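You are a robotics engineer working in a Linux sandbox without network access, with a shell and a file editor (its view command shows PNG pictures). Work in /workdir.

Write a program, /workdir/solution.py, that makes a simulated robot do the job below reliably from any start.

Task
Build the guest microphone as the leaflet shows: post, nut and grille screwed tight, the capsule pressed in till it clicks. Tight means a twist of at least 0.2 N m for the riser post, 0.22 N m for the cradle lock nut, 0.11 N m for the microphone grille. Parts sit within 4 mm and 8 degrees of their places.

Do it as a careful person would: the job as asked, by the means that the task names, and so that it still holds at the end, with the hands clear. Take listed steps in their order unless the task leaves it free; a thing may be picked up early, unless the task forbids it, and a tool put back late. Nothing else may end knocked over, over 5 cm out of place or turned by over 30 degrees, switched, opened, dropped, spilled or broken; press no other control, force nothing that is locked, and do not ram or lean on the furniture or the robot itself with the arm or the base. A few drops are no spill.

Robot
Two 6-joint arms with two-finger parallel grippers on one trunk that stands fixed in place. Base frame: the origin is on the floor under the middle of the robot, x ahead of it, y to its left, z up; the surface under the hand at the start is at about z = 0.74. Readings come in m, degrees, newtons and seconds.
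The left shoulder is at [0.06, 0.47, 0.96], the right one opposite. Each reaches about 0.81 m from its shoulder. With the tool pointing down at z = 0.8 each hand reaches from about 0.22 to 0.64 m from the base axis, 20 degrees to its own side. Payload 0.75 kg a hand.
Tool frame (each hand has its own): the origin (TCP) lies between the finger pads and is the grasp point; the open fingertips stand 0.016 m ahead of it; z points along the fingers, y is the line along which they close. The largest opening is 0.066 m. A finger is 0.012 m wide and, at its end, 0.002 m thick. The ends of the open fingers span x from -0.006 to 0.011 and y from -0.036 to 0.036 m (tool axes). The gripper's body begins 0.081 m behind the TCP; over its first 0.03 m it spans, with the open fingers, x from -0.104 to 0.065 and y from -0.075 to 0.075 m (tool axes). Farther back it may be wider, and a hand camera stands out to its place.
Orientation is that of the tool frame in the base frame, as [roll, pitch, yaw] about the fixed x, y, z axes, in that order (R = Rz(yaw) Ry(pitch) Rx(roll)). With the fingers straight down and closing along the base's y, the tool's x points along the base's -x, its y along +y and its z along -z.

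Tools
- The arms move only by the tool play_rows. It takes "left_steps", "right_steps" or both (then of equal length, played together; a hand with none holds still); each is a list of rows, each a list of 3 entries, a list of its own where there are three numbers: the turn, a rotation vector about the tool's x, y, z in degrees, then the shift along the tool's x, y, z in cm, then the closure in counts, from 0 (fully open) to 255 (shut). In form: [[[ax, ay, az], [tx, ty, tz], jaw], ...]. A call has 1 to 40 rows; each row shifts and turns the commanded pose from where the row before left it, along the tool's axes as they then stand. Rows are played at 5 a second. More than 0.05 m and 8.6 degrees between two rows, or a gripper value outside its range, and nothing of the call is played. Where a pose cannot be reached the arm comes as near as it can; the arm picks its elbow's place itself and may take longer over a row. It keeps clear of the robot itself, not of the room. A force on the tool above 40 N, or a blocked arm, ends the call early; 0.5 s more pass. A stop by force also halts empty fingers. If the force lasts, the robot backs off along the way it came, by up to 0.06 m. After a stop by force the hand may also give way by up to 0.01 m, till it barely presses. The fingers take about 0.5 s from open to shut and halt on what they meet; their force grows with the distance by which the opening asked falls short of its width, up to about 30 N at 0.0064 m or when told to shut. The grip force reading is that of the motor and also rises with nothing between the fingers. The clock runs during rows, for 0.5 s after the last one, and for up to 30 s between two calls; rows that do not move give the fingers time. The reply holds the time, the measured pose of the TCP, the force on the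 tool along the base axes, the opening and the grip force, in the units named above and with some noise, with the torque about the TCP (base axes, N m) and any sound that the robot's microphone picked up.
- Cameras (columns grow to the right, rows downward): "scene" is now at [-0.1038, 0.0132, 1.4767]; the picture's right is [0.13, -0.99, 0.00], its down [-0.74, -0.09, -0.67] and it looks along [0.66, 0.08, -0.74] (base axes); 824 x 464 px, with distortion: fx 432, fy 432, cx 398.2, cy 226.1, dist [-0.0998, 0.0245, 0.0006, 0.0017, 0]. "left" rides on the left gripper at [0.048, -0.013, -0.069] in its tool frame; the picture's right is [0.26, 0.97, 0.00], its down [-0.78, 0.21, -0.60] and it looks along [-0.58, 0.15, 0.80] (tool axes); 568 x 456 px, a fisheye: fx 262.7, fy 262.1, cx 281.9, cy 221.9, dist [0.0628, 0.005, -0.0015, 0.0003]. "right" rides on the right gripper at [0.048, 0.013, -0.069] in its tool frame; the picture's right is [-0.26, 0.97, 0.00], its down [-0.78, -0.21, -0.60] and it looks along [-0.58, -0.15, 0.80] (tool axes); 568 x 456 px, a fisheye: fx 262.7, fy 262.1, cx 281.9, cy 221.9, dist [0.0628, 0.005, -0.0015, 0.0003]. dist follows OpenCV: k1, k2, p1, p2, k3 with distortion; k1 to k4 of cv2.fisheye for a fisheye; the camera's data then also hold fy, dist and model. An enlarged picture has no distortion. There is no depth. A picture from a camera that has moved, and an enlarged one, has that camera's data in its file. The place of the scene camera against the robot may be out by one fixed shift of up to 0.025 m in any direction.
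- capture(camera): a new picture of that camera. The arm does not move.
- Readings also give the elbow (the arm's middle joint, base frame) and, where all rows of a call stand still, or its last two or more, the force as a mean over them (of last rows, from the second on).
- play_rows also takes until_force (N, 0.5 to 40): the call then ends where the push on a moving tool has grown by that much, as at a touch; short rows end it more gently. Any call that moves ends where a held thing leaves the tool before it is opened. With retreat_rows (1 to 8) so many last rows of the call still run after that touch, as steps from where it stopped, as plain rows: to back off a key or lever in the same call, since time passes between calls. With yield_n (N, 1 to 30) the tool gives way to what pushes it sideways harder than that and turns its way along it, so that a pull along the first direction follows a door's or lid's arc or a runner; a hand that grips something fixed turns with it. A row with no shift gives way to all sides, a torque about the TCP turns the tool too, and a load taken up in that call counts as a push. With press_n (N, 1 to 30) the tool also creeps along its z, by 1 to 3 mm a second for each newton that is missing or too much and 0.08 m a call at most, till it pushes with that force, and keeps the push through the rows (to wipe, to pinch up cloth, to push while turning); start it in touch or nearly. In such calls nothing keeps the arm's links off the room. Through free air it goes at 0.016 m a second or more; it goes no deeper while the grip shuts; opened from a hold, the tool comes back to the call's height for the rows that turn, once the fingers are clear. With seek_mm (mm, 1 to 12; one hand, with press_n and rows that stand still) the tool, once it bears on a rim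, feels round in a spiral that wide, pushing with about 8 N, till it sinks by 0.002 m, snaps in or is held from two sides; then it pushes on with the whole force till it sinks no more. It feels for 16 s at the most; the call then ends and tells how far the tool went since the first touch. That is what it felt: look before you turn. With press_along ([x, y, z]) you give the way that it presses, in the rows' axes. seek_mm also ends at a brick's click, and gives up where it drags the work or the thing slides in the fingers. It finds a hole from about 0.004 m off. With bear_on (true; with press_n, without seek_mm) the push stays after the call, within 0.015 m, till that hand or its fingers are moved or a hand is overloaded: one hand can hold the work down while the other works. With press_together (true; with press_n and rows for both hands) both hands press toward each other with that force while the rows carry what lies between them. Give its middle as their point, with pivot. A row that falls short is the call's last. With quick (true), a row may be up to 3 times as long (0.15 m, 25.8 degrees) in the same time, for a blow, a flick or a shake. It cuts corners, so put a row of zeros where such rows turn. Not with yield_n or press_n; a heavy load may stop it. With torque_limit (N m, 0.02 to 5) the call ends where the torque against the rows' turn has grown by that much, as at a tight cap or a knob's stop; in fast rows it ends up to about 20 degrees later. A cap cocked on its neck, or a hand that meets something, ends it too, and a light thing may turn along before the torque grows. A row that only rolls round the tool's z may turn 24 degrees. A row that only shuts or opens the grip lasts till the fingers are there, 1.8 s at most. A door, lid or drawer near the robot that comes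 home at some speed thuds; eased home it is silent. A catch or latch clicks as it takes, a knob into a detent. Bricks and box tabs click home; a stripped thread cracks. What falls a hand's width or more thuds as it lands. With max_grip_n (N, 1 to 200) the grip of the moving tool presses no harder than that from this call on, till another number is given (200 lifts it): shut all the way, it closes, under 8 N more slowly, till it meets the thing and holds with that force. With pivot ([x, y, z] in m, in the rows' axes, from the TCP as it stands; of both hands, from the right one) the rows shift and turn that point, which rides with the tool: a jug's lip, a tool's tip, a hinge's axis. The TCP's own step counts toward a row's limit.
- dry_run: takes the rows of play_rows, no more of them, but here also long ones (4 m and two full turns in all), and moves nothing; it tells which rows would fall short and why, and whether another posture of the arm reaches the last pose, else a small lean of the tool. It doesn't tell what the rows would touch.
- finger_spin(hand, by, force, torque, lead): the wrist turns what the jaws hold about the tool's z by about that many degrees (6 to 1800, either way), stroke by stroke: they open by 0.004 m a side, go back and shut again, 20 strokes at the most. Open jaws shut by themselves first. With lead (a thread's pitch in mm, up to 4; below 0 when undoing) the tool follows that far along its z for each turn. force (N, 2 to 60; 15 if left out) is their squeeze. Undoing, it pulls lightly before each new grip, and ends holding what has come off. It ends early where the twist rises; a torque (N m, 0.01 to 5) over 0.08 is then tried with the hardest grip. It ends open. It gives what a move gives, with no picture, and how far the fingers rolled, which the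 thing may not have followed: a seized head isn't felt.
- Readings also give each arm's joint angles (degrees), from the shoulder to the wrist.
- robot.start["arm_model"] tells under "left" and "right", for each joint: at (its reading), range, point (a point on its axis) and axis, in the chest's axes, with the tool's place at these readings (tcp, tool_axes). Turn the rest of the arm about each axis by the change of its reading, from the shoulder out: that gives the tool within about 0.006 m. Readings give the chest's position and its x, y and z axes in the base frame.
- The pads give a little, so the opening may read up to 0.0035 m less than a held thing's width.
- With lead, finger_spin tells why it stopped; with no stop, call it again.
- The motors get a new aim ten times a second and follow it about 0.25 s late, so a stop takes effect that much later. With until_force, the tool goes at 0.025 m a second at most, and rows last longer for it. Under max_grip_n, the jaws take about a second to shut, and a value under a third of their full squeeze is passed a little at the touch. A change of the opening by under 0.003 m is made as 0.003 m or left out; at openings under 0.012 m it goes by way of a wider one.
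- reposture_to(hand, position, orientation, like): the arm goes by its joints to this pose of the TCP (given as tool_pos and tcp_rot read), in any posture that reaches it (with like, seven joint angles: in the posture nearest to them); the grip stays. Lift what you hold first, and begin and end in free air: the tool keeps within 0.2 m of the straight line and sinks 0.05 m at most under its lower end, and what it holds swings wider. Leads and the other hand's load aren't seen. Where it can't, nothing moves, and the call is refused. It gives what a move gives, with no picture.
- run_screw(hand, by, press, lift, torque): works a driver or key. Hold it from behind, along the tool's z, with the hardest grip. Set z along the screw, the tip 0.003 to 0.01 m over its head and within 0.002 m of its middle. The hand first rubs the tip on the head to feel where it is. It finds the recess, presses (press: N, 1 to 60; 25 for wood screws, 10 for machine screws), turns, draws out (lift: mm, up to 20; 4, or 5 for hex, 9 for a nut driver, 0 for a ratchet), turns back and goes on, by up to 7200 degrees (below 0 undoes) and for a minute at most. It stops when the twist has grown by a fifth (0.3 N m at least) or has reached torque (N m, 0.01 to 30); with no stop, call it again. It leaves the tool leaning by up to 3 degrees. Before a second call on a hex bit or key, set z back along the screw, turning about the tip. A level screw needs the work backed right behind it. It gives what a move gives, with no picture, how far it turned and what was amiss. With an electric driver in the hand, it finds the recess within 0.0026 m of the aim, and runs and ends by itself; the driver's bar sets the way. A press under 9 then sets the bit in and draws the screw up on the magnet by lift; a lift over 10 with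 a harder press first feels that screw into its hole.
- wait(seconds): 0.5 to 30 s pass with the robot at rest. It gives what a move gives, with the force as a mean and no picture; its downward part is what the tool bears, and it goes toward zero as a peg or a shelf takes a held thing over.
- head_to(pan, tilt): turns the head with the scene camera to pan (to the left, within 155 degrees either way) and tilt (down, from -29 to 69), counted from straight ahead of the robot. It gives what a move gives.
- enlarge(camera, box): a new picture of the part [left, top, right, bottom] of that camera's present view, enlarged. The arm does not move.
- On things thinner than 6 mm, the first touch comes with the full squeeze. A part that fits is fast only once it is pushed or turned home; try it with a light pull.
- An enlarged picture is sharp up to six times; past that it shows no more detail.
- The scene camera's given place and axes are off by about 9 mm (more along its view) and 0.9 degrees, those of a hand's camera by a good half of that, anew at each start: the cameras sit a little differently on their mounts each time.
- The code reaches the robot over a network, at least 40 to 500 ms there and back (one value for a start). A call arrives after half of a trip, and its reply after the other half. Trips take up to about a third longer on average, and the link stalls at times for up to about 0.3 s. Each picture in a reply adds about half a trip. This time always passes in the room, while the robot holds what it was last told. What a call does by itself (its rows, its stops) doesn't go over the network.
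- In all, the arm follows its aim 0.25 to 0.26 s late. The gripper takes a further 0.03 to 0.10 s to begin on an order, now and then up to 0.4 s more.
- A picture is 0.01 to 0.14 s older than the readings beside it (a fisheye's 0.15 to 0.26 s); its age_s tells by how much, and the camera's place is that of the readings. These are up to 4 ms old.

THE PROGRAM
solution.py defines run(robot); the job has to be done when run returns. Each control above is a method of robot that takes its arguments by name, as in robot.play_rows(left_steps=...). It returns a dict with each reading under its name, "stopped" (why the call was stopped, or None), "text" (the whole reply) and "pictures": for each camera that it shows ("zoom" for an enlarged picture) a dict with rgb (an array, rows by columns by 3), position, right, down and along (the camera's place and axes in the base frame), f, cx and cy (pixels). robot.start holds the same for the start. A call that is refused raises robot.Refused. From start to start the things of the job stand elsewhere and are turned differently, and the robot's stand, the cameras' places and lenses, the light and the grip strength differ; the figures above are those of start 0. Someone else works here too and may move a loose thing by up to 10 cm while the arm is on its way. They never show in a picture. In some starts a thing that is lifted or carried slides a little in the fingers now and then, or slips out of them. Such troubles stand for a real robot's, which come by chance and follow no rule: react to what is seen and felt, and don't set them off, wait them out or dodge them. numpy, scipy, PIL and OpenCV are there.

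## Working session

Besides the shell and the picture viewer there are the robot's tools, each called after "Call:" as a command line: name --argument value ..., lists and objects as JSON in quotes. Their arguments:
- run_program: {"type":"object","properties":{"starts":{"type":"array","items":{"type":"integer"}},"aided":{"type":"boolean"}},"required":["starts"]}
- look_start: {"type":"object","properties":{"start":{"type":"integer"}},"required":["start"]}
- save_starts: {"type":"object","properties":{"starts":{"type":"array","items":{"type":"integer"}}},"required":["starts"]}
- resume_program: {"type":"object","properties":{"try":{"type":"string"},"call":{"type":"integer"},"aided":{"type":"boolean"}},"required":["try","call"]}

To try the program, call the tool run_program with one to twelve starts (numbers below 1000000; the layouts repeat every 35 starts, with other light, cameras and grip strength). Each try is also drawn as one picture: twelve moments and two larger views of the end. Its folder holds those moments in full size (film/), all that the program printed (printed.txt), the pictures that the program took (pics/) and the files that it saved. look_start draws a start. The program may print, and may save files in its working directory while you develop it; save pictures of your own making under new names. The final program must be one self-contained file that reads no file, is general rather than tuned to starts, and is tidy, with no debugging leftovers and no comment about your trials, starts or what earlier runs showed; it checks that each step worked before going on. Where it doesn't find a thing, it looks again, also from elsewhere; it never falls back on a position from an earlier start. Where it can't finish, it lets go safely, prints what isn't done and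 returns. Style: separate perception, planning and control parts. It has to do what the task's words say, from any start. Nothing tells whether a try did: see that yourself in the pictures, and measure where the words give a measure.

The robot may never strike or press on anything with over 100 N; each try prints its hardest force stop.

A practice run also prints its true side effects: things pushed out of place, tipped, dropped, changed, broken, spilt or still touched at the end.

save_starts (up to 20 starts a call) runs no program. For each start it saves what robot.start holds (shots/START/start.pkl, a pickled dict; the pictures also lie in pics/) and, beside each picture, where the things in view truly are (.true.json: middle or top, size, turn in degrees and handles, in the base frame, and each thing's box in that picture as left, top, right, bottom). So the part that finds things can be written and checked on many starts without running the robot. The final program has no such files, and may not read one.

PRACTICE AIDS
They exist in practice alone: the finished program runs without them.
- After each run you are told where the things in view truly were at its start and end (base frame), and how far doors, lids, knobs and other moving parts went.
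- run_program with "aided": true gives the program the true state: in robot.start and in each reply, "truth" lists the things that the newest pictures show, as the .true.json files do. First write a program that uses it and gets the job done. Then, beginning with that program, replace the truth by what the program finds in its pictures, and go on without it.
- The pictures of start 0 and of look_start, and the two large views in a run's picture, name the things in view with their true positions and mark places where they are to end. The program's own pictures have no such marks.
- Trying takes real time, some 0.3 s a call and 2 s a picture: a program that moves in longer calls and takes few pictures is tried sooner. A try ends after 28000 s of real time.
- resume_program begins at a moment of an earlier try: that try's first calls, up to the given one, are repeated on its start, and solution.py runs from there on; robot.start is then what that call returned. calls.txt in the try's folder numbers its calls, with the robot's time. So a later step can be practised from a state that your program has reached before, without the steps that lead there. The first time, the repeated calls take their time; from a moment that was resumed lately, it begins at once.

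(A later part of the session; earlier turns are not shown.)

```bash
cd /workdir; cat dev/src/l_skills.py dev/src/g_sight.py
```

```text
# =============================================================================
# Control: looking about, and moving parts
# =============================================================================

class Mover:
    """Finds parts and moves them with either arm, while the other one watches."""

    def __init__(self, robot):
        self.link = Link(robot)
        self.arms, self.sight = self.link.arms, Sight(self.link)

    @property
    def world(self):
        return self.sight.world

    def missing(self):
        return [name for name in TINTS if name not in self.world]

    def other(self, arm):
        return next(each for each in self.arms.values() if each is not arm)

    def room(self, arm, *left_out, watched=False):
        """An arm's obstacles, with the other arm as it stands or as it will stand when it watches."""
        other = self.other(arm)
        things = [body for body in self.world.others(*left_out) if body is not arm.held]
        joints = watch_joints(other, self.world) if watched and not other.steadying else None
        return Room(self.world, arm, things + other.bodies(joints))

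    def rooms(self, *left_out):
        return {hand: self.room(arm, *left_out, watched=True) for hand, arm in self.arms.items() if not arm.steadying}

    def travel(self, arm, joints):
        if abs(arm.joints - joints).max() > 3:
            load = Body("load", arm.held.shape, arm.in_hand) if arm.held else None
            arm.follow(self.room(arm).route(arm.joints, joints, arm.opening, load), rest=2)
        else:
            arm.follow([joints], learn=0.7, rest=2)

    def stand_by(self, arm):
        joints = watch_joints(arm, self.world)
        if abs(arm.joints - joints).max() > 4 and not arm.steadying:
            arm.open(rest=0)
            self.travel(arm, joints)
            self.sight.locate(arm)

    def approach(self, arm, pose, opening, *left_out):
        """Brings the open hand to the pose from which it slides straight in to a grasp."""
        arm.open(opening, rest=0)
        self.travel(arm, arm.model.joints(way_out(self.room(arm, *left_out), pose, opening)))

    def let_go(self, arm, opening):
        arm.relax()
        arm.open(opening)
        arm.drop()
        arm.steadying = False
        arm.glide(way_out(self.room(arm), arm.pose, opening), rest=2, learn=0.5)

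    def prepare(self):
        """Finds the board and what lies on it, and how the hands and their cameras truly stand."""
        for arm in self.arms.values():
            arm.follow([park_joints(arm)])
        self.link.call("head_to", pan=0, tilt=50)
        self.link.call("wait", seconds=0.5)
        views = self.sight.find_board()
        for level in (SURE, LIKELY):
            self.sight.survey(self.missing(), views, level)
        views = []
        for arm in self.arms.values():
            for index, joints in enumerate(vantages(arm)):
                self.travel(arm, joints)
                if index == 0 and self.sight.find_camera(arm) < LIKELY:
                    raise Trouble(f"the {arm.hand} camera does not make out the fingers")
                views.append(self.sight.locate(arm))
            if len(arm.model.sightings) < 4:
                raise Trouble(f"the {arm.hand} camera does not make out the board")
            self.travel(arm, park_joints(arm))
        self.sight.survey(self.missing(), list(filter(None, views)), SURE)

    def find(self, name):
        """Looks for a thing from where the hands are, then from the head, then from all over the board."""
        self.world.forget(name)
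        for views in self.lookouts():
            self.sight.survey([name], views, LIKELY if views[0].mount is self.sight.overview.mount else 0.56)
            if name in self.world:
                return
        raise Trouble(f"the {name} is not found")

    def lookouts(self):
        views = list(filter(None, map(self.sight.locate, self.arms.values())))
        if views:
            yield views
        for arm in self.arms.values():
            self.travel(arm, park_joints(arm))
        yield self.sight.halves()
        for arm in self.arms.values():
            arm.open(rest=0)
            for joints in vantages(arm):
                if self.room(arm).clearance(joints, FULL_GAP) > 0.02:
                    self.travel(arm, joints)
                    yield from ([view] for view in [self.sight.locate(arm)] if view)
            self.travel(arm, park_joints(arm))

    def lift_for(self, name):
        """How far a part has to be lifted to be clear of all else."""
        if PARTS[name].base in self.world and self.world.misfit(name)[0] < 0.02:
            return max(PARTS[name].clear - self.world.misfit(name)[1] + 0.012, 0.02)
        return HOVER

    def move(self, name, goal):
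        """Takes a part to its seat, or, if no one grasp serves for that, a step nearer to it."""
        rooms = self.rooms(name)
        start = Stand(self.rooms(), name, self.world[name].pose, self.lift_for(name))
        seat = Stand(rooms, name, goal(), PARTS[name].clear + 0.012, final=True)
        grasps = plan_move(start, [seat], side_stands(self.world, rooms, name))
        if grasps is None:
            raise Trouble(f"no grasp of the {name} is free")
        taken, placed = grasps
        arm = taken.arm
        try:
            if not self.grasp(taken):
                return
            arm.glide(shifted(arm.pose, start.rise * UP), learn=0.5)
            self.insert(placed, goal) if placed.stand.final else self.set_down(placed)
        except Trouble as trouble:
            taken.shun()
            if arm.held and not isinstance(trouble, Slip):
                self.put_back(taken)
            raise
        self.let_go(arm, placed.opening)
        elsewhere = [self.world[name].pose]
        if placed.stand.final:
            self.world[name].pose = self.world.on_seat(name, PARTS[name].stop)
        self.check(arm, name, elsewhere)

    def check(self, arm, name, elsewhere=()):
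        """Measures a part anew. It counts as lost if it is not seen about where it should be."""
        body = self.world[name]
        flat = body.middle[2] < FOOT_Z + 0.04 and not self.world.over_foot(body.middle) and \
            abs(self.world.outside(body.middle)) > body.shape.radius
        if flat and apply(body.pose, body.shape.corners)[:, 2].min() < BOARD_Z + 4 * MM:
            rest_on_ground(self.world, body, body.middle + UP)
            best = self.sight.examine(arm, body, spread([3, 3, 0.3], [2, 2, 4]), spread([9, 9, 0.3], [2, 2, 8]), False)
        else:
            best = self.sight.examine(arm, body, spread(2, 3), spread([4, 4, 6], 9), elsewhere=elsewhere)
        if best < 0.42:
            self.world.forget(name)
            raise Trouble(f"the {name} is not where it was thought to be")

    def grasp(self, grasp):
        """Closes a hand on a part. Tells whether it has, or has found the part too far off for this grasp."""
        arm, grip, body = grasp.arm, grasp.grip, self.world[grasp.stand.name]
        self.stand_by(self.other(arm))
        arm.open(grasp.opening, rest=0)
        planned = grasp.stand.pose @ grasp.pose
        self.travel(arm, arm.model.joints(shifted(planned, grasp.stand.rise * UP)))
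        self.check(arm, body.name)
        pose = body.pose @ grasp.pose
        off = twist_between(planned, pose)
        if np.linalg.norm(off[:3]) > 0.015 or np.linalg.norm(off[3:]) > 12 or self.world.engaged(body.name):
            return False
        if not reachable(arm, pose, 0.012) or self.room(arm).clearance(arm.model.joints(pose), grasp.opening, MM) < 0:
            return False
        arm.glide(shifted(pose, max(grasp.stand.rise - 0.01, 0.015) * UP), learn=0.8)
        arm.glide(shifted(pose, 6 * MM * UP), learn=0.6)
        arm.glide(shifted(pose, 1.5 * MM * UP), learn=0.4)
        if not arm.settle(shifted(pose, 0.4 * MM * UP), 1.2 * MM, 1.2 * MM, GRIP_POINT, 4) and \
                max(np.abs(arm.miss(pose, GRIP_POINT))) > 3 * MM:
            raise Trouble(f"the fingers do not get round the {body.name}")
        if grip.pinch:
            arm.open(grip.width - grip.pinch, 4)
        else:
            arm.shut()
            if not -4.5 * MM < arm.gap - grip.width < 2.5 * MM:
                raise Trouble(f"the fingers have not closed on the {body.name}")
        across = (apply(body.pose, apply(grasp.pose, GRIP_POINT)) - apply(arm.pose, GRIP_POINT)) @ arm.pose[:3, 1]
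        body.pose = shifted(body.pose, -across * arm.pose[:3, 1])
        arm.take(body)
        return True

    def check_load(self, arm):
        """Measures how a part lies in the hand."""
        body, frame = arm.held, arm.pose @ make_pose(GRIP_POINT)
        near, wide = (spread_about(frame, body.place, deviation)
                      for deviation in (spread([2, 0.7, 2], [1.5, 3, 1.5]), spread([4, 0.7, 4], [2, 9, 2])))
        if self.sight.examine(arm, body, near, wide) < 0.5:
            raise Trouble(f"the {body.name} is not seen in the hand")

    def reach_over(self, placed, goal, height):
        """Brings the load to a height over a goal, and returns the hand pose that sets it on the goal."""
        arm = placed.arm
        for _ in range(2):
            before = aligned(arm, goal() @ placed.pose, goal())
            self.travel(arm, arm.model.joints(shifted(before, (height + 0.024) * UP)))
            arm.glide(shifted(before, (height + 9 * MM) * UP), learn=0.7, rest=2)
            self.check_load(arm)
            pose = aligned(arm, goal() @ placed.pose, goal())
            joints = arm.model.joints(pose)
            if joint_margin(joints) < -2 or self.room(arm).clearance(joints, arm.gap, MM) < -2 * MM:
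                raise Trouble(f"the {arm.held.name} has shifted too far in the hand")
            if np.linalg.norm(twist_between(before, pose)[:3]) < 6 * MM:
                break
        return pose

    def set_down(self, placed):
        """Sets the load down at a stand."""
        self.touch_down(placed.arm, self.reach_over(placed, lambda: placed.stand.pose, 0.01))

    def put_back(self, taken):
        """Sets the load down where it was taken from, as it now lies in the hand."""
        arm, pose = taken.arm, taken.stand.pose @ taken.pose
        lows = [apply(part, arm.held.shape.corners)[:, 2].min() for part in (taken.stand.pose, pose @ arm.in_hand)]
        pose = shifted(pose, max(lows[0] - lows[1], 0) * UP)
        if self.world.misfit(taken.stand.name)[0] < 0.02:
            arm.glide(shifted(arm.pose, self.lift_for(taken.stand.name) * UP), learn=0)
        self.travel(arm, arm.model.joints(shifted(pose, taken.stand.rise * UP)))
        self.touch_down(arm, pose)
        self.let_go(arm, taken.opening)

    def touch_down(self, arm, pose):
        arm.settle(shifted(pose, 7 * MM * UP), 1.5 * MM, 2 * MM, GRIP_POINT, 3)
        arm.lower(pose, 6 * MM, -2 * MM, 2.7 * MM, GRIP_POINT)

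    def insert(self, placed, goal):
        """Lowers the load to its seat, or to the thread or the catch that holds it up."""
        arm, name = placed.arm, placed.stand.name
        part = PARTS[name]
        top, inside = part.guide + 2.5 * MM, part.guide - 7.5 * MM
        for _ in range(4):
            pose = self.reach_over(placed, goal, part.clear)
            point = arm.in_hand[:3, 3]
            if part.guide < part.clear:
                arm.settle(shifted(pose, (part.clear + 3 * MM) * UP), MM, 1.5 * MM, point, 4)
            if part.slides:
                arm.settle(shifted(pose, (part.guide + 2 * MM) * UP), 0.6 * MM, 1.2 * MM, point, 12)
                return
            for _ in range(2):
                arm.settle(shifted(pose, top * UP), 0.5 * MM, 1.3 * MM, point)
                arm.lower(pose, top, inside, 2.5 * MM, point)
                if arm.feel(pose, part.guide, point) < part.guide - 3.5 * MM:
                    if arm.lower(pose, inside, min(part.stop, inside), 6 * MM, point) < part.stop + 6 * MM:
                        arm.lower(pose, part.stop, part.stop - 3 * MM, 3 * MM, point)
                    return
                arm.glide(shifted(pose, (top + 3 * MM) * UP), learn=0)
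            arm.glide(shifted(pose, (part.clear + 8 * MM) * UP), learn=0)
        raise Trouble(f"the {name} does not go in")

    def release(self, arm):
        """Lets go of whatever a hand holds, as low as there is room for, and backs off from what it is near."""
        room = self.room(arm)
        if arm.held:
            load, pose = Body("load", arm.held.shape, arm.in_hand), arm.pose
            while joint_margin(joints := arm.model.joints(shifted(pose, -4 * MM * UP))) > 0 and \
                    room.clearance(joints, arm.gap, MM, load) > 0:
                pose = shifted(pose, -4 * MM * UP)
            arm.glide(pose, learn=0)
        if arm.held or arm.steadying or room.clearance(arm.joints, arm.gap) < 0.015:
            self.let_go(arm, min(arm.gap + 0.012, FULL_GAP))

    def review(self):
        """Looks over the board from the head, and anew for whatever is no longer where it was."""
        for arm in self.arms.values():
            arm.open(rest=0)
            self.travel(arm, park_joints(arm))
        self.sight.recheck(self.sight.halves())


# =============================================================================
# Perception: the cameras
# =============================================================================

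SURE, LIKELY = 0.62, 0.47


class Sight:
    """Takes pictures and keeps the world, the cameras' stands and the arms' calibrations true to them."""

    def __init__(self, link):
        self.link, self.arms = link, link.arms
        self.world = self.overview = None
        self.wholes = {}

    def blockers(self):
        return self.world.others("board") + [body for arm in self.arms.values() for body in arm.bodies()]

    def capture(self, camera):
        return self.link.call("capture", camera=camera)["pictures"][camera]

    def enlarged(self, camera, whole, point, radius):
        """An enlarged view of a ball about a point."""
        aspect = whole.size / whole.size.min() if camera == "scene" else np.ones(2)
        half = np.clip(radius / whole.pixel_size(point), whole.size.min() / 12, whole.size.min() / 2.2) * aspect
        middle = np.clip(whole.project(point), half, whole.size - half)
        box = np.r_[middle - half, middle + half].round().astype(int).tolist()
        return View(self.link.call("enlarge", camera=camera, box=box)["pictures"]["zoom"], whole.mount, whole.board_tone)

    def from_head(self, point, radius):
        return self.enlarged("scene", self.overview, point, radius)

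    def from_hand(self, arm):
        return View(self.capture(arm.hand), arm.eye, self.wholes[arm.hand].board_tone)

    def halves(self):
        """Two views from the head that cover the board and the table about it."""
        return [self.from_head(self.world["board"].place + [0.015, y, 0.01], 0.21) for y in (0.22, -0.22)]

    def find_board(self):
        """Pins the world to the board, and finds the true stand of the scene camera in it."""
        picture = self.capture("scene")
        head = Body("scene camera", None, camera_pose(picture))
        self.overview = View(picture, head)
        middle = np.array([0.46, 0.03, BOARD_Z])
        best = search([self.overview], World(middle).others(), [], head, spread([45, 45, 12], 0.7), 12)
        shift = (picture["position"] - head.place) * [1, 1, 0]
        self.world, head.pose = World(middle + shift), shifted(head.pose, shift)
        if best < LIKELY:
            raise Trouble("the parts board is not seen")
        self.overview.balance(self.world["board"])
        views = self.halves()
        fit([*views, self.overview], self.world.others(), [], {head: spread(10, 1)}, 3 * MM)
        return views

    def find_camera(self, arm):
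        """Measures where a camera sits on its hand, from the edges of the open fingers."""
        picture = self.capture(arm.hand)
        nominal = inverse(nudged(np.eye(4), HAND_IN_TOOL)) @ inverse(arm.tool) @ camera_pose(picture)
        whole = View(picture, Body("camera", None, nominal))
        views = [whole, self.enlarged(arm.hand, whole, np.array([0, 0, -0.005]), 0.05)]
        best = search(views, finger_bodies(np.eye(4), arm.gap), [], whole.mount, spread(4, 0.4))
        arm.model.camera = whole.mount.pose
        arm.update()
        self.wholes[arm.hand] = View(picture, arm.eye)
        self.wholes[arm.hand].balance(self.world["board"])
        return best

    def survey(self, names, views, level=LIKELY):
        """Looks for things anywhere in some views, and from the head more closely where it sees one."""
        for name in names:
            known = [self.world["board"], *self.blockers()]
            best, pose = find_part(views, self.world, known, name)
            if best > 0.3 and views[0].mount is self.overview.mount:
                middle = apply(pose, SHAPES[name].middle)
                view = self.from_head(middle, max(0.07, SHAPES[name].radius))
                best, pose = match_part(view, self.world, known, name, view.project(middle), 5)
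            if best > level:
                self.world.put(name, pose)

    def recheck(self, views):
        """Finds the foot anew if some views from the head do not bear it out, and so the loose parts."""
        if "foot" in self.world and quality(views, [self.world["foot"]], self.blockers()) < SURE:
            foot = self.world["foot"]
            self.seek([self.from_head(foot.middle, 0.19)], foot, spread([45, 45, 0.01], 0.001), [foot.offset])
        for name in self.world.loose():
            if not self.world[name].carrier and belief(views, self.world[name], self.blockers()) < 0.3:
                self.world.forget(name)
        self.survey([name for name in TINTS if name not in self.world], views, SURE)

    def locate(self, arm):
        """Learns from a picture where an arm's camera stands. Returns the view, or None if it is not made out."""
        view = self.from_hand(arm)
        doubt, expected = 4 * arm.model.doubt(arm.joints), arm.eye.pose
        landmarks, blockers = [body for body in self.world.others() if body is not arm.held], self.blockers()
        reach = np.sqrt(doubt[:3, :3].trace() + doubt[3:, 3:].trace() * np.radians(0.2) ** 2)
        if reach > 6 * MM:
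            search([view], landmarks, blockers, arm.eye, doubt / 3)
        spreads = fit([view], landmarks, blockers, {arm.eye: doubt}, np.clip(reach, 2 * MM, 4 * MM),
                      priors={arm.eye: expected})
        made_out = quality([view], landmarks, blockers) > 0.4
        view.mount = Body("camera", None, arm.eye.pose)
        if made_out:
            arm.model.learn(arm.joints, arm.eye.pose, spreads[arm.eye])
        arm.update()
        return view if made_out else None

    def examine(self, arm, body, near, wide, watched=True, elsewhere=()):
        """Measures a thing and the microphone, with an arm's camera and, if watched, that of the other one.

        The thing should lie within the spread near; else it is sought within the
        spread wide, also about the poses elsewhere. Returns the belief in what is found.
        """
        views, eyes = [self.from_hand(arm)], [arm]
        for other in self.arms.values():
            whole = self.wholes[other.hand]
            if watched and other is not arm and whole.shows(whole.project(body.middle), 20):
                views.insert(0, self.enlarged(other.hand, whole, body.middle - 0.012 * UP, body.shape.radius + 0.035))
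                eyes.append(other)
        bodies, blockers = self.world.others(), self.blockers()
        free = {**{each.eye: 4 * each.model.doubt(each.joints) for each in eyes}, **self.world.play(), body: near}
        priors = {each: each.offset if each is body else self.world.nominal(each) for each in free}
        spreads = fit(views, bodies, blockers, free, 3 * MM, priors=priors)
        doubtful = [(each, deviation) for each, deviation in {**self.far_play(), body: wide}.items()
                    if self.is_doubtful(views, each, SURE if each is body else LIKELY)]
        for each, deviation in doubtful:
            self.seek(views, each, deviation, [priors[each], *(elsewhere if each is body else ())])
            priors[each] = each.offset
        if doubtful:
            spreads = fit(views, bodies, blockers, free, 1.5 * MM, priors=priors)
        if self.is_doubtful(views[-1:], self.world["foot"], 0.2, 60):
            raise Trouble("the foot is not where it was")
        best = belief(views, body, blockers)
        if quality(views[-1:], bodies, blockers) > 0.45:
            arm.model.learn(arm.joints, arm.eye.pose, spreads[arm.eye])
        for each in eyes:
            each.update(keep_load=True)
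        return best

    def far_play(self):
        """How far a knock may have moved the foot and the cradle."""
        play = {"foot": spread([7, 7, 0.01], 0.001), "cradle": spread(0.01, [0.01, 0.01, 10])}
        return {body: play[body.name] for body in self.world.play() if body.name in play}

    def is_doubtful(self, views, body, level, share=15):
        """Whether any view that shows a fair share of a thing fails to bear it out."""
        outlines = [Outline(view, [body], self.blockers(), 5) for view in views]
        return any(outline.weights.sum() > share and outline.quality() < level for outline in outlines)

    def seek(self, views, body, deviation, priors):
        """Searches each view for a thing about some offsets, and leaves it where they all bear it out best."""
        bodies, blockers = [each for each in self.world.others() if body in each.chain()], self.blockers()
        found = [(quality(views, bodies, blockers) + 0.04, body.offset)]
        for prior, first in itertools.product(priors, range(len(views))):
            body.offset = prior
            found.append((search(views[first:] + views[:first], bodies, blockers, body, deviation, 4), body.offset))
        body.offset = max(found, key=lambda entry: entry[0])[1]
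```

```bash
cd /workdir; for s in 0 16; do echo "=== $s"; sed -n '/checkpoint cradle/,/checkpoint nut/p' runs/042_start$s/dbg.txt | cut -c1-260; done
```

```text
=== 0
== checkpoint cradle call 585 t 1079.5
move nut [585 t1080]
 plan_move <left nut final=False lean 20 cam 0.3 h10.0 c1.0 [-26  41  88 -26  47 -90]> <left nut final=True lean 20 cam 0.3 h10.0 c0.9 [ -40   46   57  -15   61 -136]> cpu5
  examine o030 nut 0.88 err [0 0 1] tilt 1/0 yaw 100 
 grasp True gap 23.2 sq 30.1
 insert <left nut final=True lean 20 cam 0.3 h10.0 c0.9 [ -40   46   57  -15   61 -136]> [596 t1101]
  examine o031 nut 0.77 err [0 0 0] tilt 2/1 yaw 121 misfit s0.4 h24.4 t1.5 y0.0
  lower 16.5..6.5 got 7.6 s0.7 F3
 examine o032 nut 0.80 err [ 0  1 -1] tilt 1/0 yaw 121 misfit s1.0 h7.3 t1.2 y0.0
run_down nut 0.0008 [611 t1121]
 plan_orbit <orbit left lean 35 7..-93>
 examine o033 nut 0.80 err [ 0  1 -1] tilt 1/0 yaw 121 misfit s1.0 h7.3 t1.1 y0.0
 examine o034 nut 0.83 err [-1  1  0] tilt 0/0 yaw 20 misfit s0.9 h5.9 t0.1 y0.0
 examine o035 nut 0.82 err [-1  0 -1] tilt 0/0 yaw -70 misfit s1.0 h4.4 t0.4 y0.0
 examine o036 nut 0.81 err [-1  1  0] tilt 1/0 yaw -160 misfit s1.0 h2.7 t0.5 y0.0
 examine o037 nut 0.80 err [-1  0 -1] tilt 1/0 yaw 110 misfit s0.9 h1.2 t0.6 y0.0
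 examine o038 nut 0.78 err [-1  0  0] tilt 1/0 yaw 20 misfit s1.0 h0.9 t0.9 y0.0
swivel cradle 2.5 [724 t1446]
 examine o039 cradle 0.77 err [0 0 0] tilt 0/0 yaw -90 misfit s0.7 h0.3 t0.1 y0.1
 examine o040 cradle 0.78 err [0 0 0] tilt 0/0 yaw -88 misfit s0.2 h0.5 t0.1 y1.9
tighten nut [740 t1475]
 plan_orbit <orbit left lean 35 -8..-78>
 examine o041 nut 0.75 err [0 0 0] tilt 1/0 yaw 20 misfit s0.6 h0.9 t0.5 y0.0
 tug 23.2/0.00 23.2/0.05 23.2/0.05 23.2/0.02 23.2/0.05 23.2/0.02 23.2/0.01 23.2/0.08 23.2/0.04 23.2/0.06 23.2/0.05 h-0.8 foot:[498  43 772]y-93t0 post:[ 0  0 73]y75t0 cradle:[ 0 -4 98]y-88t0 nut:[  0   0 107]y-56t0
 examine o042 nut 0.80 err [-1  0  0] tilt 0/0 yaw -56 misfit s0.6 h0.7 t0.3 y0.0
 tug 24.9/-0.04 24.9/-0.06 24.9/-0.04 24.9/-0.05 24.9/-0.03 24.9/-0.04 24.9/0.04 24.9/0.06 24.9/0.05 24.9/0.07 24.9/0.12 h1.1 foot:[497  43 772]y-94t0 post:[ 0  0 73]y75t0 cradle:[ 0 -4 98]y-88t0 nut:[  0   0 107]y-127t0
 examine o043 nut 0.79 err [ 0  1 -1] tilt 0/0 yaw -127 misfit s0.5 h0.4 t0.4 y0.0
 tug 23.2/-0.07 23.2/-0.06 23.2/0.02 23.2/0.00 23.2/-0.03 23.2/-0.05 23.2/0.04 23.2/0.04 23.2/0.07 23.2/0.04 23.2/0.07 h-1.1 foot:[497  44 772]y-94t0 post:[ 0  0 73]y75t0 cradle:[ 0 -5 98]y-88t0 nut:[  0   0 106]y168t0
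 examine o044 nut 0.80 err [0 0 0] tilt 1/0 yaw 168 misfit s0.5 h0.2 t0.5 y0.0
 tug 24.9/-0.04 24.9/-0.06 24.9/-0.04 24.6/-0.07 24.6/0.02 24.6/0.01 24.9/0.07 24.9/0.15 24.9/0.12 24.4/0.03 23.8/-0.08 h-0.4 foot:[497  44 772]y-94t0 post:[ 0  0 73]y75t0 cradle:[ 0 -5 98]y-88t0 nut:[  0   0 106]y118t0
 examine o045 nut 0.86 err [0 0 0] tilt 0/0 yaw 118 misfit s0.6 h0.2 t0.3 y0.0
 tug 24.9/0.21 24.9/0.14 24.6/0.07 23.8/-0.08 23.2/0.03 23.2/0.23 23.2/0.38 23.5/0.39 24.1/0.33 h-0.8 foot:[497  44 772]y-94t0 post:[ 0  0 73]y75t0 cradle:[ 0 -5 98]y-90t0 nut:[  0   0 106]y103t0
** nut misfit s0.6 h0.2 t0.3 y0.0 foot:[497  44 772]y-94t0 nut:[  0   0 106]y102t0
== checkpoint nut call 909 t 1766.5
=== 16
== checkpoint cradle call 335 t 622.8
move nut [335 t623]
 plan_move <left nut final=False lean 50 cam 0.8 h10.0 c1.1 [ -7  38 115 -86  47 -38]> <left nut final=True lean 50 cam 0.8 h10.0 c0.9 [ -36   46   70  -60   38 -100]> cpu4
  examine o018 nut 0.75 err [0 0 1] tilt 0/0 yaw -7 
 grasp True gap 23.4 sq 30.2
 insert <left nut final=True lean 50 cam 0.8 h10.0 c0.9 [ -36   46   70  -60   38 -100]> [342 t637]
  examine o019 nut 0.70 err [ 0  1 -1] tilt 0/0 yaw -10 misfit s4.5 h22.3 t0.5 y0.0
  lower 16.5..6.5 got 14.2 s2.6 F4
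  feel 14.2 -> 14.2 in 3 F[ 4.6 -2.9  2. ] foot:[505 -17 772]y-90t0 nut:[  3  -4 120]y-10t0
  lower 16.5..6.5 got 17.2 s1.3 F1
  feel 17.2 -> 9.0 in 3 F[ 3.2 -2.5 -1.5] foot:[505 -17 772]y-90t0 nut:[  1   0 115]y-11t1
 examine o020 nut 0.78 err [ 0  0 -1] tilt 1/0 yaw -11 misfit s1.0 h7.4 t1.2 y0.0
run_down nut 0.0008 [372 t687]
 plan_orbit <orbit left lean 35 1..-99>
 examine o021 nut 0.80 err [ 0  1 -1] tilt 1/0 yaw -11 misfit s1.0 h7.3 t0.9 y0.0
 examine o022 nut 0.85 err [0 1 0] tilt 0/0 yaw -118 misfit s0.8 h5.8 t0.3 y0.0
 examine o023 nut 0.82 err [ 0  2 -1] tilt 0/0 yaw 151 misfit s0.9 h4.2 t0.5 y0.0
 examine o024 nut 0.80 err [0 1 0] tilt 0/0 yaw 64 misfit s0.9 h2.6 t0.4 y0.0
 examine o025 nut 0.80 err [ 0  1 -1] tilt 0/0 yaw -30 misfit s0.7 h1.1 t0.4 y0.0
 examine o026 nut 0.79 err [0 1 0] tilt 0/0 yaw -120 misfit s0.7 h0.8 t0.4 y0.0
swivel cradle 2.5 [490 t989]
tighten nut [490 t989]
 plan_orbit <orbit left lean 35 -14..-84>
 examine o027 nut 0.74 err [0 1 0] tilt 1/0 yaw -120 misfit s0.6 h0.7 t0.8 y0.0
 tug 23.4/-0.01 23.4/-0.08 23.4/-0.02 23.4/0.01 23.4/-0.02 23.1/0.07 23.1/0.10 23.1/0.07 23.1/0.07 23.1/0.03 23.1/0.06 h-1.9 foot:[504 -15 772]y-90t0 post:[ 0  0 73]y95t0 cradle:[ 1 -5 98]y-89t0 nut:[  0   0 107]y165t0
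 examine o028 nut 0.80 err [0 1 0] tilt 0/0 yaw 165 misfit s0.8 h0.6 t0.3 y0.0
 tug 24.8/0.07 24.8/-0.02 24.8/-0.04 24.8/-0.06 24.8/0.02 24.8/0.01 24.8/0.06 24.8/0.08 24.8/0.09 24.8/0.08 24.5/0.05 h-8.0 foot:[504 -15 772]y-90t0 post:[ 0  0 73]y95t0 cradle:[ 0 -4 98]y-89t0 nut:[  0   0 107]y104t0
 examine o029 nut 0.82 err [ 0  1 -1] tilt 0/0 yaw 104 misfit s0.7 h0.3 t0.4 y0.0
 tug 23.4/-0.01 23.4/0.02 23.4/0.02 23.4/0.02 23.4/-0.02 23.4/0.07 23.4/0.04 23.4/0.07 23.4/0.04 23.4/0.05 23.4/0.09 h-0.8 foot:[504 -14 772]y-90t0 post:[ 0  0 73]y95t0 cradle:[ 0 -5 98]y-89t0 nut:[  0   0 107]y30t0
 examine o030 nut 0.83 err [ 0  1 -1] tilt 0/0 yaw 30 misfit s0.7 h0.1 t0.3 y0.0
 tug 24.8/-0.03 24.8/-0.07 24.8/-0.01 24.8/-0.01 24.8/-0.05 24.8/-0.02 24.8/0.07 24.8/0.07 24.5/-0.04 23.4/-0.05 23.1/0.12 h0.9 foot:[503 -14 772]y-90t0 post:[ 0  0 73]y95t0 cradle:[ 0 -5 98]y-89t0 nut:[  0   0 106]y-18t0
 examine o031 nut 0.82 err [0 0 0] tilt 0/0 yaw -18 misfit s0.6 h-0.1 t0.2 y0.0
 tug 24.8/0.06 24.8/0.07 24.5/0.00 23.8/-0.18 23.1/0.08 23.1/0.19 23.1/0.25 23.4/0.33 23.4/0.38 24.5/0.37 h-3.2 foot:[503 -14 772]y-90t0 post:[ 0  0 73]y95t0 cradle:[ 0 -5 98]y-90t0 nut:[  0   0 106]y-43t0
** nut misfit s0.6 h-0.1 t0.2 y0.0 foot:[503 -14 772]y-90t0 nut:[  0   0 106]y-43t0
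== checkpoint nut call 677 t 1256.3
```

```bash
cd /workdir; for s in 3 7; do echo "=== $s"; sed -n '/checkpoint cradle/,/checkpoint nut/p' runs/042_start$s/dbg.txt | grep -v "examine" | cut -c1-250; done; echo; for s in 14; do echo "=== $s"; sed -n '/checkpoint cradle/,$p' runs/042_start$s/dbg.txt | cut -c1-230 | head -60; done
```

```text
=== 3
== checkpoint cradle call 364 t 695.0
move nut [364 t695]
 plan_move <left nut final=False lean 20 cam 0.3 h10.0 c1.0 [-23  47  75  13  43 136]> <left nut final=True lean 20 cam 0.3 h10.0 c0.9 [ -34   42   64  -19   61 -129]> cpu4
 grasp True gap 24.8 sq 32.8
 insert <left nut final=True lean 20 cam 0.3 h10.0 c0.9 [ -34   42   64  -19   61 -129]> [374 t720]
  lower 16.5..6.5 got 7.2 s0.5 F7
run_down nut 0.0008 [391 t746]
 plan_orbit <orbit left lean 35 9..-91>
swivel cradle 2.5 [504 t1065]
  seek cradle
tighten nut [517 t1090]
 plan_orbit <orbit left lean 35 -6..-76>
 tug 23.4/-0.01 23.4/-0.00 23.4/0.01 23.4/0.05 23.4/0.00 23.4/0.03 23.4/0.03 23.4/0.04 23.4/0.03 23.4/0.05 23.4/0.06 h-0.9 foot:[504  85 772]y-90t0 post:[ 0  0 73]y111t0 cradle:[ 1 -4 98]y-89t0 nut:[  0   0 107]y172t0
 tug 24.8/-0.03 24.8/-0.04 24.8/-0.07 24.8/-0.03 24.8/-0.03 24.8/-0.02 24.8/-0.06 24.8/-0.04 24.8/-0.05 23.4/0.06 23.4/0.07 h0.8 foot:[504  86 772]y-90t0 post:[ 0  0 73]y111t0 cradle:[ 0 -5 98]y-90t0 nut:[  0   0 107]y125t0
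 tug 24.8/-0.01 24.8/-0.05 24.8/-0.02 24.8/-0.04 24.8/-0.03 24.8/-0.02 24.8/-0.03 24.8/0.01 24.8/0.01 24.8/-0.01 23.4/0.02 h-1.2 foot:[503  86 772]y-90t0 post:[ 0  0 73]y110t0 cradle:[ 1 -5 98]y-90t0 nut:[  0   0 107]y78t0
 tug 24.8/-0.02 24.8/-0.03 24.8/-0.03 24.8/-0.09 24.8/-0.06 24.8/0.01 23.4/-0.01 23.4/0.01 23.4/0.09 23.4/0.08 23.4/0.09 h-1.6 foot:[503  86 772]y-90t0 post:[ 0  0 73]y106t0 cradle:[ 0 -4 98]y-90t0 nut:[  0   0 106]y-6t0
 tug 24.8/0.04 24.4/0.04 23.8/-0.16 23.4/0.09 23.4/0.08 23.4/0.12 23.4/0.20 23.8/0.20 24.4/0.17 24.8/0.12 24.8/0.07 h-2.5 foot:[503  86 772]y-90t0 post:[ 0  0 73]y98t0 cradle:[-1 -4 98]y-99t0 nut:[  0   0 106]y-28t0
  seek cradle
 tug 23.4/0.31 24.1/0.25 h-1.0 foot:[503  86 772]y-90t0 post:[ 0  0 73]y97t0 cradle:[-1 -4 98]y-100t0 nut:[  0   0 106]y-31t0
** nut misfit s0.4 h-0.1 t1.1 y0.0 foot:[503  86 772]y-90t0 nut:[  0   0 106]y-31t0
== checkpoint nut call 750 t 1447.7
=== 7
== checkpoint cradle call 481 t 867.8
move nut [481 t868]
 plan_move <left nut final=False lean 25 cam -0.4 h10.0 c1.2 [-36  57  59  18  46 -48]> <left nut final=True lean 45 cam -0.7 h10.0 c0.8 [-39  43  71 -53  47  82]> cpu4
 grasp True gap 24.8 sq 33.3
 insert <left nut final=True lean 45 cam -0.7 h10.0 c0.8 [-39  43  71 -53  47  82]> [490 t887]
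  lower 16.5..6.5 got 8.2 s0.6 F1
run_down nut 0.0008 [507 t908]
 plan_orbit <orbit left lean 35 2..-98>
swivel cradle 2.5 [621 t1217]
tighten nut [636 t1243]
 plan_orbit <orbit left lean 35 -13..-83>
 tug 23.3/0.00 23.3/0.00 23.3/0.09 23.3/0.02 23.3/-0.00 23.3/0.01 23.3/0.04 23.3/0.09 23.3/-0.01 23.3/0.11 23.3/0.07 h-0.7 foot:[453 -14 772]y-91t0 post:[ 0  0 73]y55t0 cradle:[ 1 -3 98]y-86t0 nut:[  0   0 107]y-15t0
 tug 25.0/-0.01 25.0/-0.03 25.0/0.01 25.0/0.02 25.0/-0.04 25.0/-0.02 25.0/0.02 24.8/-0.03 24.1/-0.03 23.3/0.09 23.3/0.07 h0.0 foot:[453 -13 772]y-91t0 post:[ 0  0 73]y56t0 cradle:[ 0 -4 98]y-86t0 nut:[  0   0 107]y-62t0
 tug 25.0/-0.04 24.8/0.00 24.8/-0.02 24.8/-0.05 24.8/-0.02 24.8/-0.03 24.8/0.08 24.8/-0.04 24.8/0.07 24.8/0.07 24.8/0.08 h-3.3 foot:[452 -13 772]y-91t0 post:[ 0  0 73]y56t0 cradle:[ 0 -3 98]y-85t0 nut:[  0   0 107]y-137t0
 tug 23.7/-0.07 23.3/-0.02 23.3/0.03 23.3/0.01 23.3/-0.03 23.3/-0.05 23.3/0.05 23.3/-0.03 23.3/0.00 23.3/0.07 23.3/0.06 h-0.5 foot:[452 -12 772]y-91t0 post:[ 0  0 73]y56t0 cradle:[ 0 -4 98]y-85t0 nut:[  0   0 106]y164t0
 tug 25.0/0.00 25.0/0.06 25.0/0.13 25.0/0.07 24.6/-0.09 23.7/-0.07 23.3/0.08 23.3/0.20 23.3/0.27 23.7/0.37 24.6/0.29 h-0.4 foot:[452 -12 772]y-91t0 post:[ 0  0 73]y56t0 cradle:[ 0 -4 98]y-86t0 nut:[  0   0 106]y131t0
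** nut misfit s0.4 h-0.2 t0.2 y0.0 foot:[452 -12 772]y-91t0 nut:[  0   0 106]y131t0
== checkpoint nut call 827 t 1538.2

=== 14
== checkpoint cradle call 285 t 535.8
move nut [285 t536]
 plan_move <left nut final=False lean 35 cam 0.6 h10.0 c1.1 [ -3  48  79 -46  35 -99]> <left nut final=True lean 35 cam 0.6 h10.0 c0.9 [ -35   48   58  -27   47 -131]>
  examine o017 nut 0.83 err [0 0 1] tilt 1/0 yaw 80 
 grasp True gap 24.8 sq 31.5
 insert <left nut final=True lean 35 cam 0.6 h10.0 c0.9 [ -35   48   58  -27   47 -131]> [293 t550]
  examine o018 nut 0.72 err [ 0  0 -1] tilt 1/1 yaw 60 misfit s1.4 h24.2 t0.6 y0.0
  lower 16.5..6.5 got 13.3 s1.1 F4
  feel 13.3 -> 8.6 in 2 F[ 3.8 -2.4 -1. ] foot:[555  35 772]y-90t0 nut:[  0   0 115]y60t1
 examine o019 nut 0.81 err [ 0  0 -1] tilt 1/0 yaw 60 misfit s0.2 h7.4 t1.0 y0.0
run_down nut 0.0008 [317 t581]
 plan_orbit <orbit left lean 35 7..-93>
 examine o020 nut 0.81 err [ 1  1 -1] tilt 1/0 yaw 60 misfit s0.3 h7.4 t1.1 y0.0
  seek nut
 examine o021 nut 0.46 err [  0 117  96] tilt 2/180 yaw -127 misfit s0.7 h-3.8 t2.0 y0.0
swivel cradle 2.5 [350 t666]
  seek cradle
 examine o022 cradle 0.75 err [1 1 0] tilt 0/0 yaw -90 misfit s0.3 h0.5 t0.1 y-0.3
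  seek cradle
 examine o023 cradle 0.76 err [0 1 0] tilt 0/0 yaw -90 misfit s0.6 h0.9 t0.1 y0.4
  seek cradle
 examine o024 cradle 0.74 err [0 1 0] tilt 0/0 yaw -90 misfit s0.6 h0.6 t0.1 y0.4
  seek cradle
 examine o025 cradle 0.76 err [0 1 0] tilt 0/0 yaw -90 misfit s0.4 h0.7 t0.1 y0.3
  seek cradle
 examine o026 cradle 0.75 err [0 1 0] tilt 0/0 yaw -90 misfit s0.4 h0.8 t0.1 y0.3
  seek cradle
 examine o027 cradle 0.77 err [0 1 0] tilt 0/0 yaw -87 misfit s0.6 h0.8 t0.1 y3.3
tighten nut [390 t727]
 plan_orbit <orbit left lean 35 -36..-96>
  seek nut
 examine o028 nut 0.53 err [ -1 116  87] tilt 2/180 yaw -127 misfit s0.9 h-12.8 t1.9 y0.0
 !! Trouble the nut does not stand straight on its thread
>> Trying again: the nut does not stand straight on its thread.
recover [393 t733]
 review [393 t733]
move nut [397 t741]
 plan_move <left nut final=False lean 43 cam 0.7 h10.0 c1.0 [ -34   47   67  -43   37 -115]> <left nut final=True lean 45 cam 0.7 h10.0 c0.9 [ -33   45   68  -45   36 -113]>
   seek nut
  examine o029 nut 0.53 err [  1 116  86] tilt 4/180 yaw -127 misfit s1.0 h-13.9 t4.2 y0.0
 grasp True gap 22.5 sq 31.0
 insert <left nut final=True lean 45 cam 0.7 h10.0 c0.9 [ -33   45   68  -45   36 -113]> [407 t760]
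   seek cradle
   seek nut
  examine o030 nut 0.52 err [ -1 117 125] tilt 1/180 yaw -127 misfit s2.5 h25.3 t1.2 y0.0
  lower 16.5..6.5 got 6.1 s0.7 F-0
  seek nut
 examine o031 nut 0.53 err [ -3 114  86] tilt 5/180 yaw -127 misfit s1.0 h-13.5 t5.2 y0.0
move nut [429 t787]
 plan_move <left nut final=False lean 49 cam 0.7 h10.0 c1.0 [ -30   51   62  -55   47 -101]> <left nut final=True lean 45 cam 0.7 h10.0 c0.9 [ -34   45   69  -46   36 -113]>
   seek nut
  examine o032 nut 0.59 err [ -3 115  83] tilt 10/180 yaw -127 misfit s0.9 h-16.9 t10.1 y0.0
 grasp True gap 23.8 sq 31.5
 insert <left nut final=True lean 45 cam 0.7 h10.0 c0.9 [ -34   45   69  -46   36 -113]> [439 t804]
  # 440 play_rows ['stops so far: 1', 'stopped in row 5 (left hand): the arm was blocked (hand on something outside); the commanded pose is now the measured one']
  !! Trouble the left arm was stopped: stopped in row 5 (left hand): the arm was blocked (hand on something outside); the commanded pose is now the measured one
 put_back <left nut final=False lean 49 cam 0.7 h10.0 c1.0 [ -30   51   62  -55   47 -101]> [440 t805]
  # 441 play_rows ['stops so far: 1']
  # 442 play_rows ['stops so far: 1']
  # 443 play_rows ['stops so far: 1']
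```

```bash
cd /workdir; for s in 19; do echo "=== $s"; sed -n '/checkpoint cradle/,$p' runs/042_start$s/dbg.txt | cut -c1-230 | head -50; done
```

```text
=== 19
== checkpoint cradle call 1258 t 2037.1
move nut [1258 t2037]
 plan_move <left nut final=False lean 50 cam 0.8 h10.0 c1.1 [  1  37 116 -93  45 -38]> <left nut final=True lean 50 cam 0.8 h10.0 c0.9 [ -38   47   67  -56   41 -103]> cpu3
  examine o047 nut 0.77 err [0 0 1] tilt 0/0 yaw -164 
 grasp True gap 23.1 sq 31.8
 insert <left nut final=True lean 50 cam 0.8 h10.0 c0.9 [ -38   47   67  -56   41 -102]> [1267 t2054]
  examine o048 nut 0.70 err [ 0 -1  0] tilt 1/1 yaw 168 misfit s3.9 h24.8 t1.4 y0.0
  lower 16.5..6.5 got 14.1 s2.6 F6
  feel 14.1 -> 7.1 in 3 F[-1.9  2.3  2.2] foot:[500 -20 772]y-93t0 nut:[  0   0 114]y167t0
 examine o049 nut 0.77 err [0 0 0] tilt 2/0 yaw 167 misfit s0.6 h7.5 t2.0 y0.0
run_down nut 0.0008 [1287 t2085]
 plan_orbit <orbit left lean 35 4..-96>
 examine o050 nut 0.77 err [ 0  0 -1] tilt 2/0 yaw 167 misfit s0.5 h7.4 t2.0 y0.0
  seek cradle
  seek nut
 examine o051 nut 0.77 err [-1 -1  0] tilt 1/0 yaw -48 misfit s0.3 h6.7 t1.3 y0.0
 examine o052 nut 0.78 err [ 0 -1  0] tilt 1/0 yaw -162 misfit s0.4 h5.0 t1.2 y0.0
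  seek cradle
 examine o053 nut 0.73 err [ 0 -1  0] tilt 1/0 yaw 110 misfit s0.5 h3.6 t0.9 y0.0
  seek cradle
 examine o054 nut 0.77 err [ 0 -1  0] tilt 1/0 yaw 17 misfit s0.3 h2.0 t1.2 y0.0
  seek cradle
 examine o055 nut 0.74 err [ 0 -1  0] tilt 1/0 yaw 108 misfit s0.4 h1.1 t0.7 y0.0
  seek foot
  seek cradle
 examine o056 nut 0.74 err [ 0 -1  0] tilt 1/0 yaw 18 misfit s0.3 h0.8 t1.1 y0.0
swivel cradle 2.5 [1465 t2497]
  seek cradle
 examine o057 cradle 0.24 err [ -8 -13  -2] tilt 16/0 yaw 90 misfit s7.5 h-1.8 t16.1 y-46.5
 !! Trouble the cradle is not where it was thought to be
>> Trying again: the cradle is not where it was thought to be.
recover [1470 t2507]
 review [1470 t2507]
  seek foot
  survey cradle missing cpu15
run_down nut 0.0008 [1476 t2515]
swivel cradle 2.5 [1476 t2515]
semble
    self.persist(lambda: self.build(name), 14)
    ~~~~~~~~~~~~^^^^^^^^^^^^^^^^^^^^^^^^^^^^^^
  File "/workdir/dev/src/n_job.py", line 18, in persist
    if step():
       ~~~~^^
  File "/workdir/dev/src/n_job.py", line 68, in <lambda>
    self.persist(lambda: self.build(name), 14)
                         ~~~~~~~~~~^^^^^^
  File "/workdir/dev/src/n_job.py", line 40, in build
    self.screw_home(name)
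    ~~~~~~~~~~~~~~~^^^^^^
  File "/workdir/dev/src/n_job.py", line 52, in screw_home
```

```bash
cd /workdir; cat dev/see; ls runs/042_start14 | head -80 | tr '\n' ' '; echo; sed -n 317,352p runs/042_start14/calls.txt | cut -c1-200; dev/see 042_start14 1 20 21
```

```text
#!/bin/bash
# see run-dir-prefix cols o001 o002 ... : stack overlays
cd /workdir/runs/$1*; shift; python - "$@" <<'P'
import sys,glob,cv2,numpy as np
a=sys.argv[1:]; n=int(a[0]); l=[cv2.imread(glob.glob(('o%03d'%int(x) if x.isdigit() else x)+'*')[0]) for x in a[1:]]
for i,x in zip(l,a[1:]): cv2.putText(i,x,(5,22),0,.7,(255,255,0),2)
h=max(i.shape[0] for i in l); w=max(i.shape[1] for i in l)
l=[np.pad(i,((0,h-i.shape[0]),(0,w-i.shape[1]),(0,0))) for i in l]; l+=[l[0]*0]*(-len(l)%n)
g=np.vstack([np.hstack(l[i:i+n]) for i in range(0,len(l),n)]); f=min(1,1800/g.shape[1])
cv2.imwrite('/workdir/dev/v/a.png',cv2.resize(g,None,fx=f,fy=f,interpolation=cv2.INTER_AREA))
P
calls.txt ck_125_195.0.pkl ck_243_466.2.pkl ck_285_535.8.pkl dbg.txt film film.png follow.txt o001_washer.jpg o002_washer.jpg o003_washer.jpg o004_washer.jpg o005_post.jpg o006_post.jpg o007_post.jpg o008_post.jpg o009_post.jpg o010_post.jpg o011_post.jpg o012_post.jpg o013_post.jpg o014_cradle.jpg o015_cradle.jpg o016_cradle.jpg o017_nut.jpg o018_nut.jpg o019_nut.jpg o020_nut.jpg o021_nut.jpg o022_cradle.jpg o023_cradle.jpg o024_cradle.jpg o025_cradle.jpg o026_cradle.jpg o027_cradle.jpg o028_nut.jpg o029_nut.jpg o030_nut.jpg o031_nut.jpg o032_nut.jpg pics printed.txt solution.py 
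317 581.3 s enlarge
318 586.5 s play_rows
319 586.6 s capture
320 586.7 s enlarge
321 588.8 s play_rows
322 590.0 s play_rows
323 591.1 s play_rows
324 592.3 s play_rows
325 594.6 s play_rows
326 599.2 s play_rows
327 600.6 s play_rows
328 604.8 s play_rows
329 605.9 s play_rows
330 609.3 s play_rows
331 613.8 s play_rows
332 615.6 s play_rows
333 619.6 s play_rows
334 623.1 s play_rows
335 627.7 s play_rows
336 629.5 s play_rows
337 633.6 s play_rows
338 637.0 s play_rows
339 641.6 s play_rows
340 642.9 s play_rows
341 647.1 s play_rows
342 650.6 s play_rows
343 655.2 s play_rows
344 657.0 s play_rows
345 661.1 s play_rows
346 661.2 s capture
347 661.3 s enlarge
348 663.1 s play_rows
349 664.3 s play_rows
350 666.3 s play_rows
351 674.6 s play_rows
352 674.7 s capture
```

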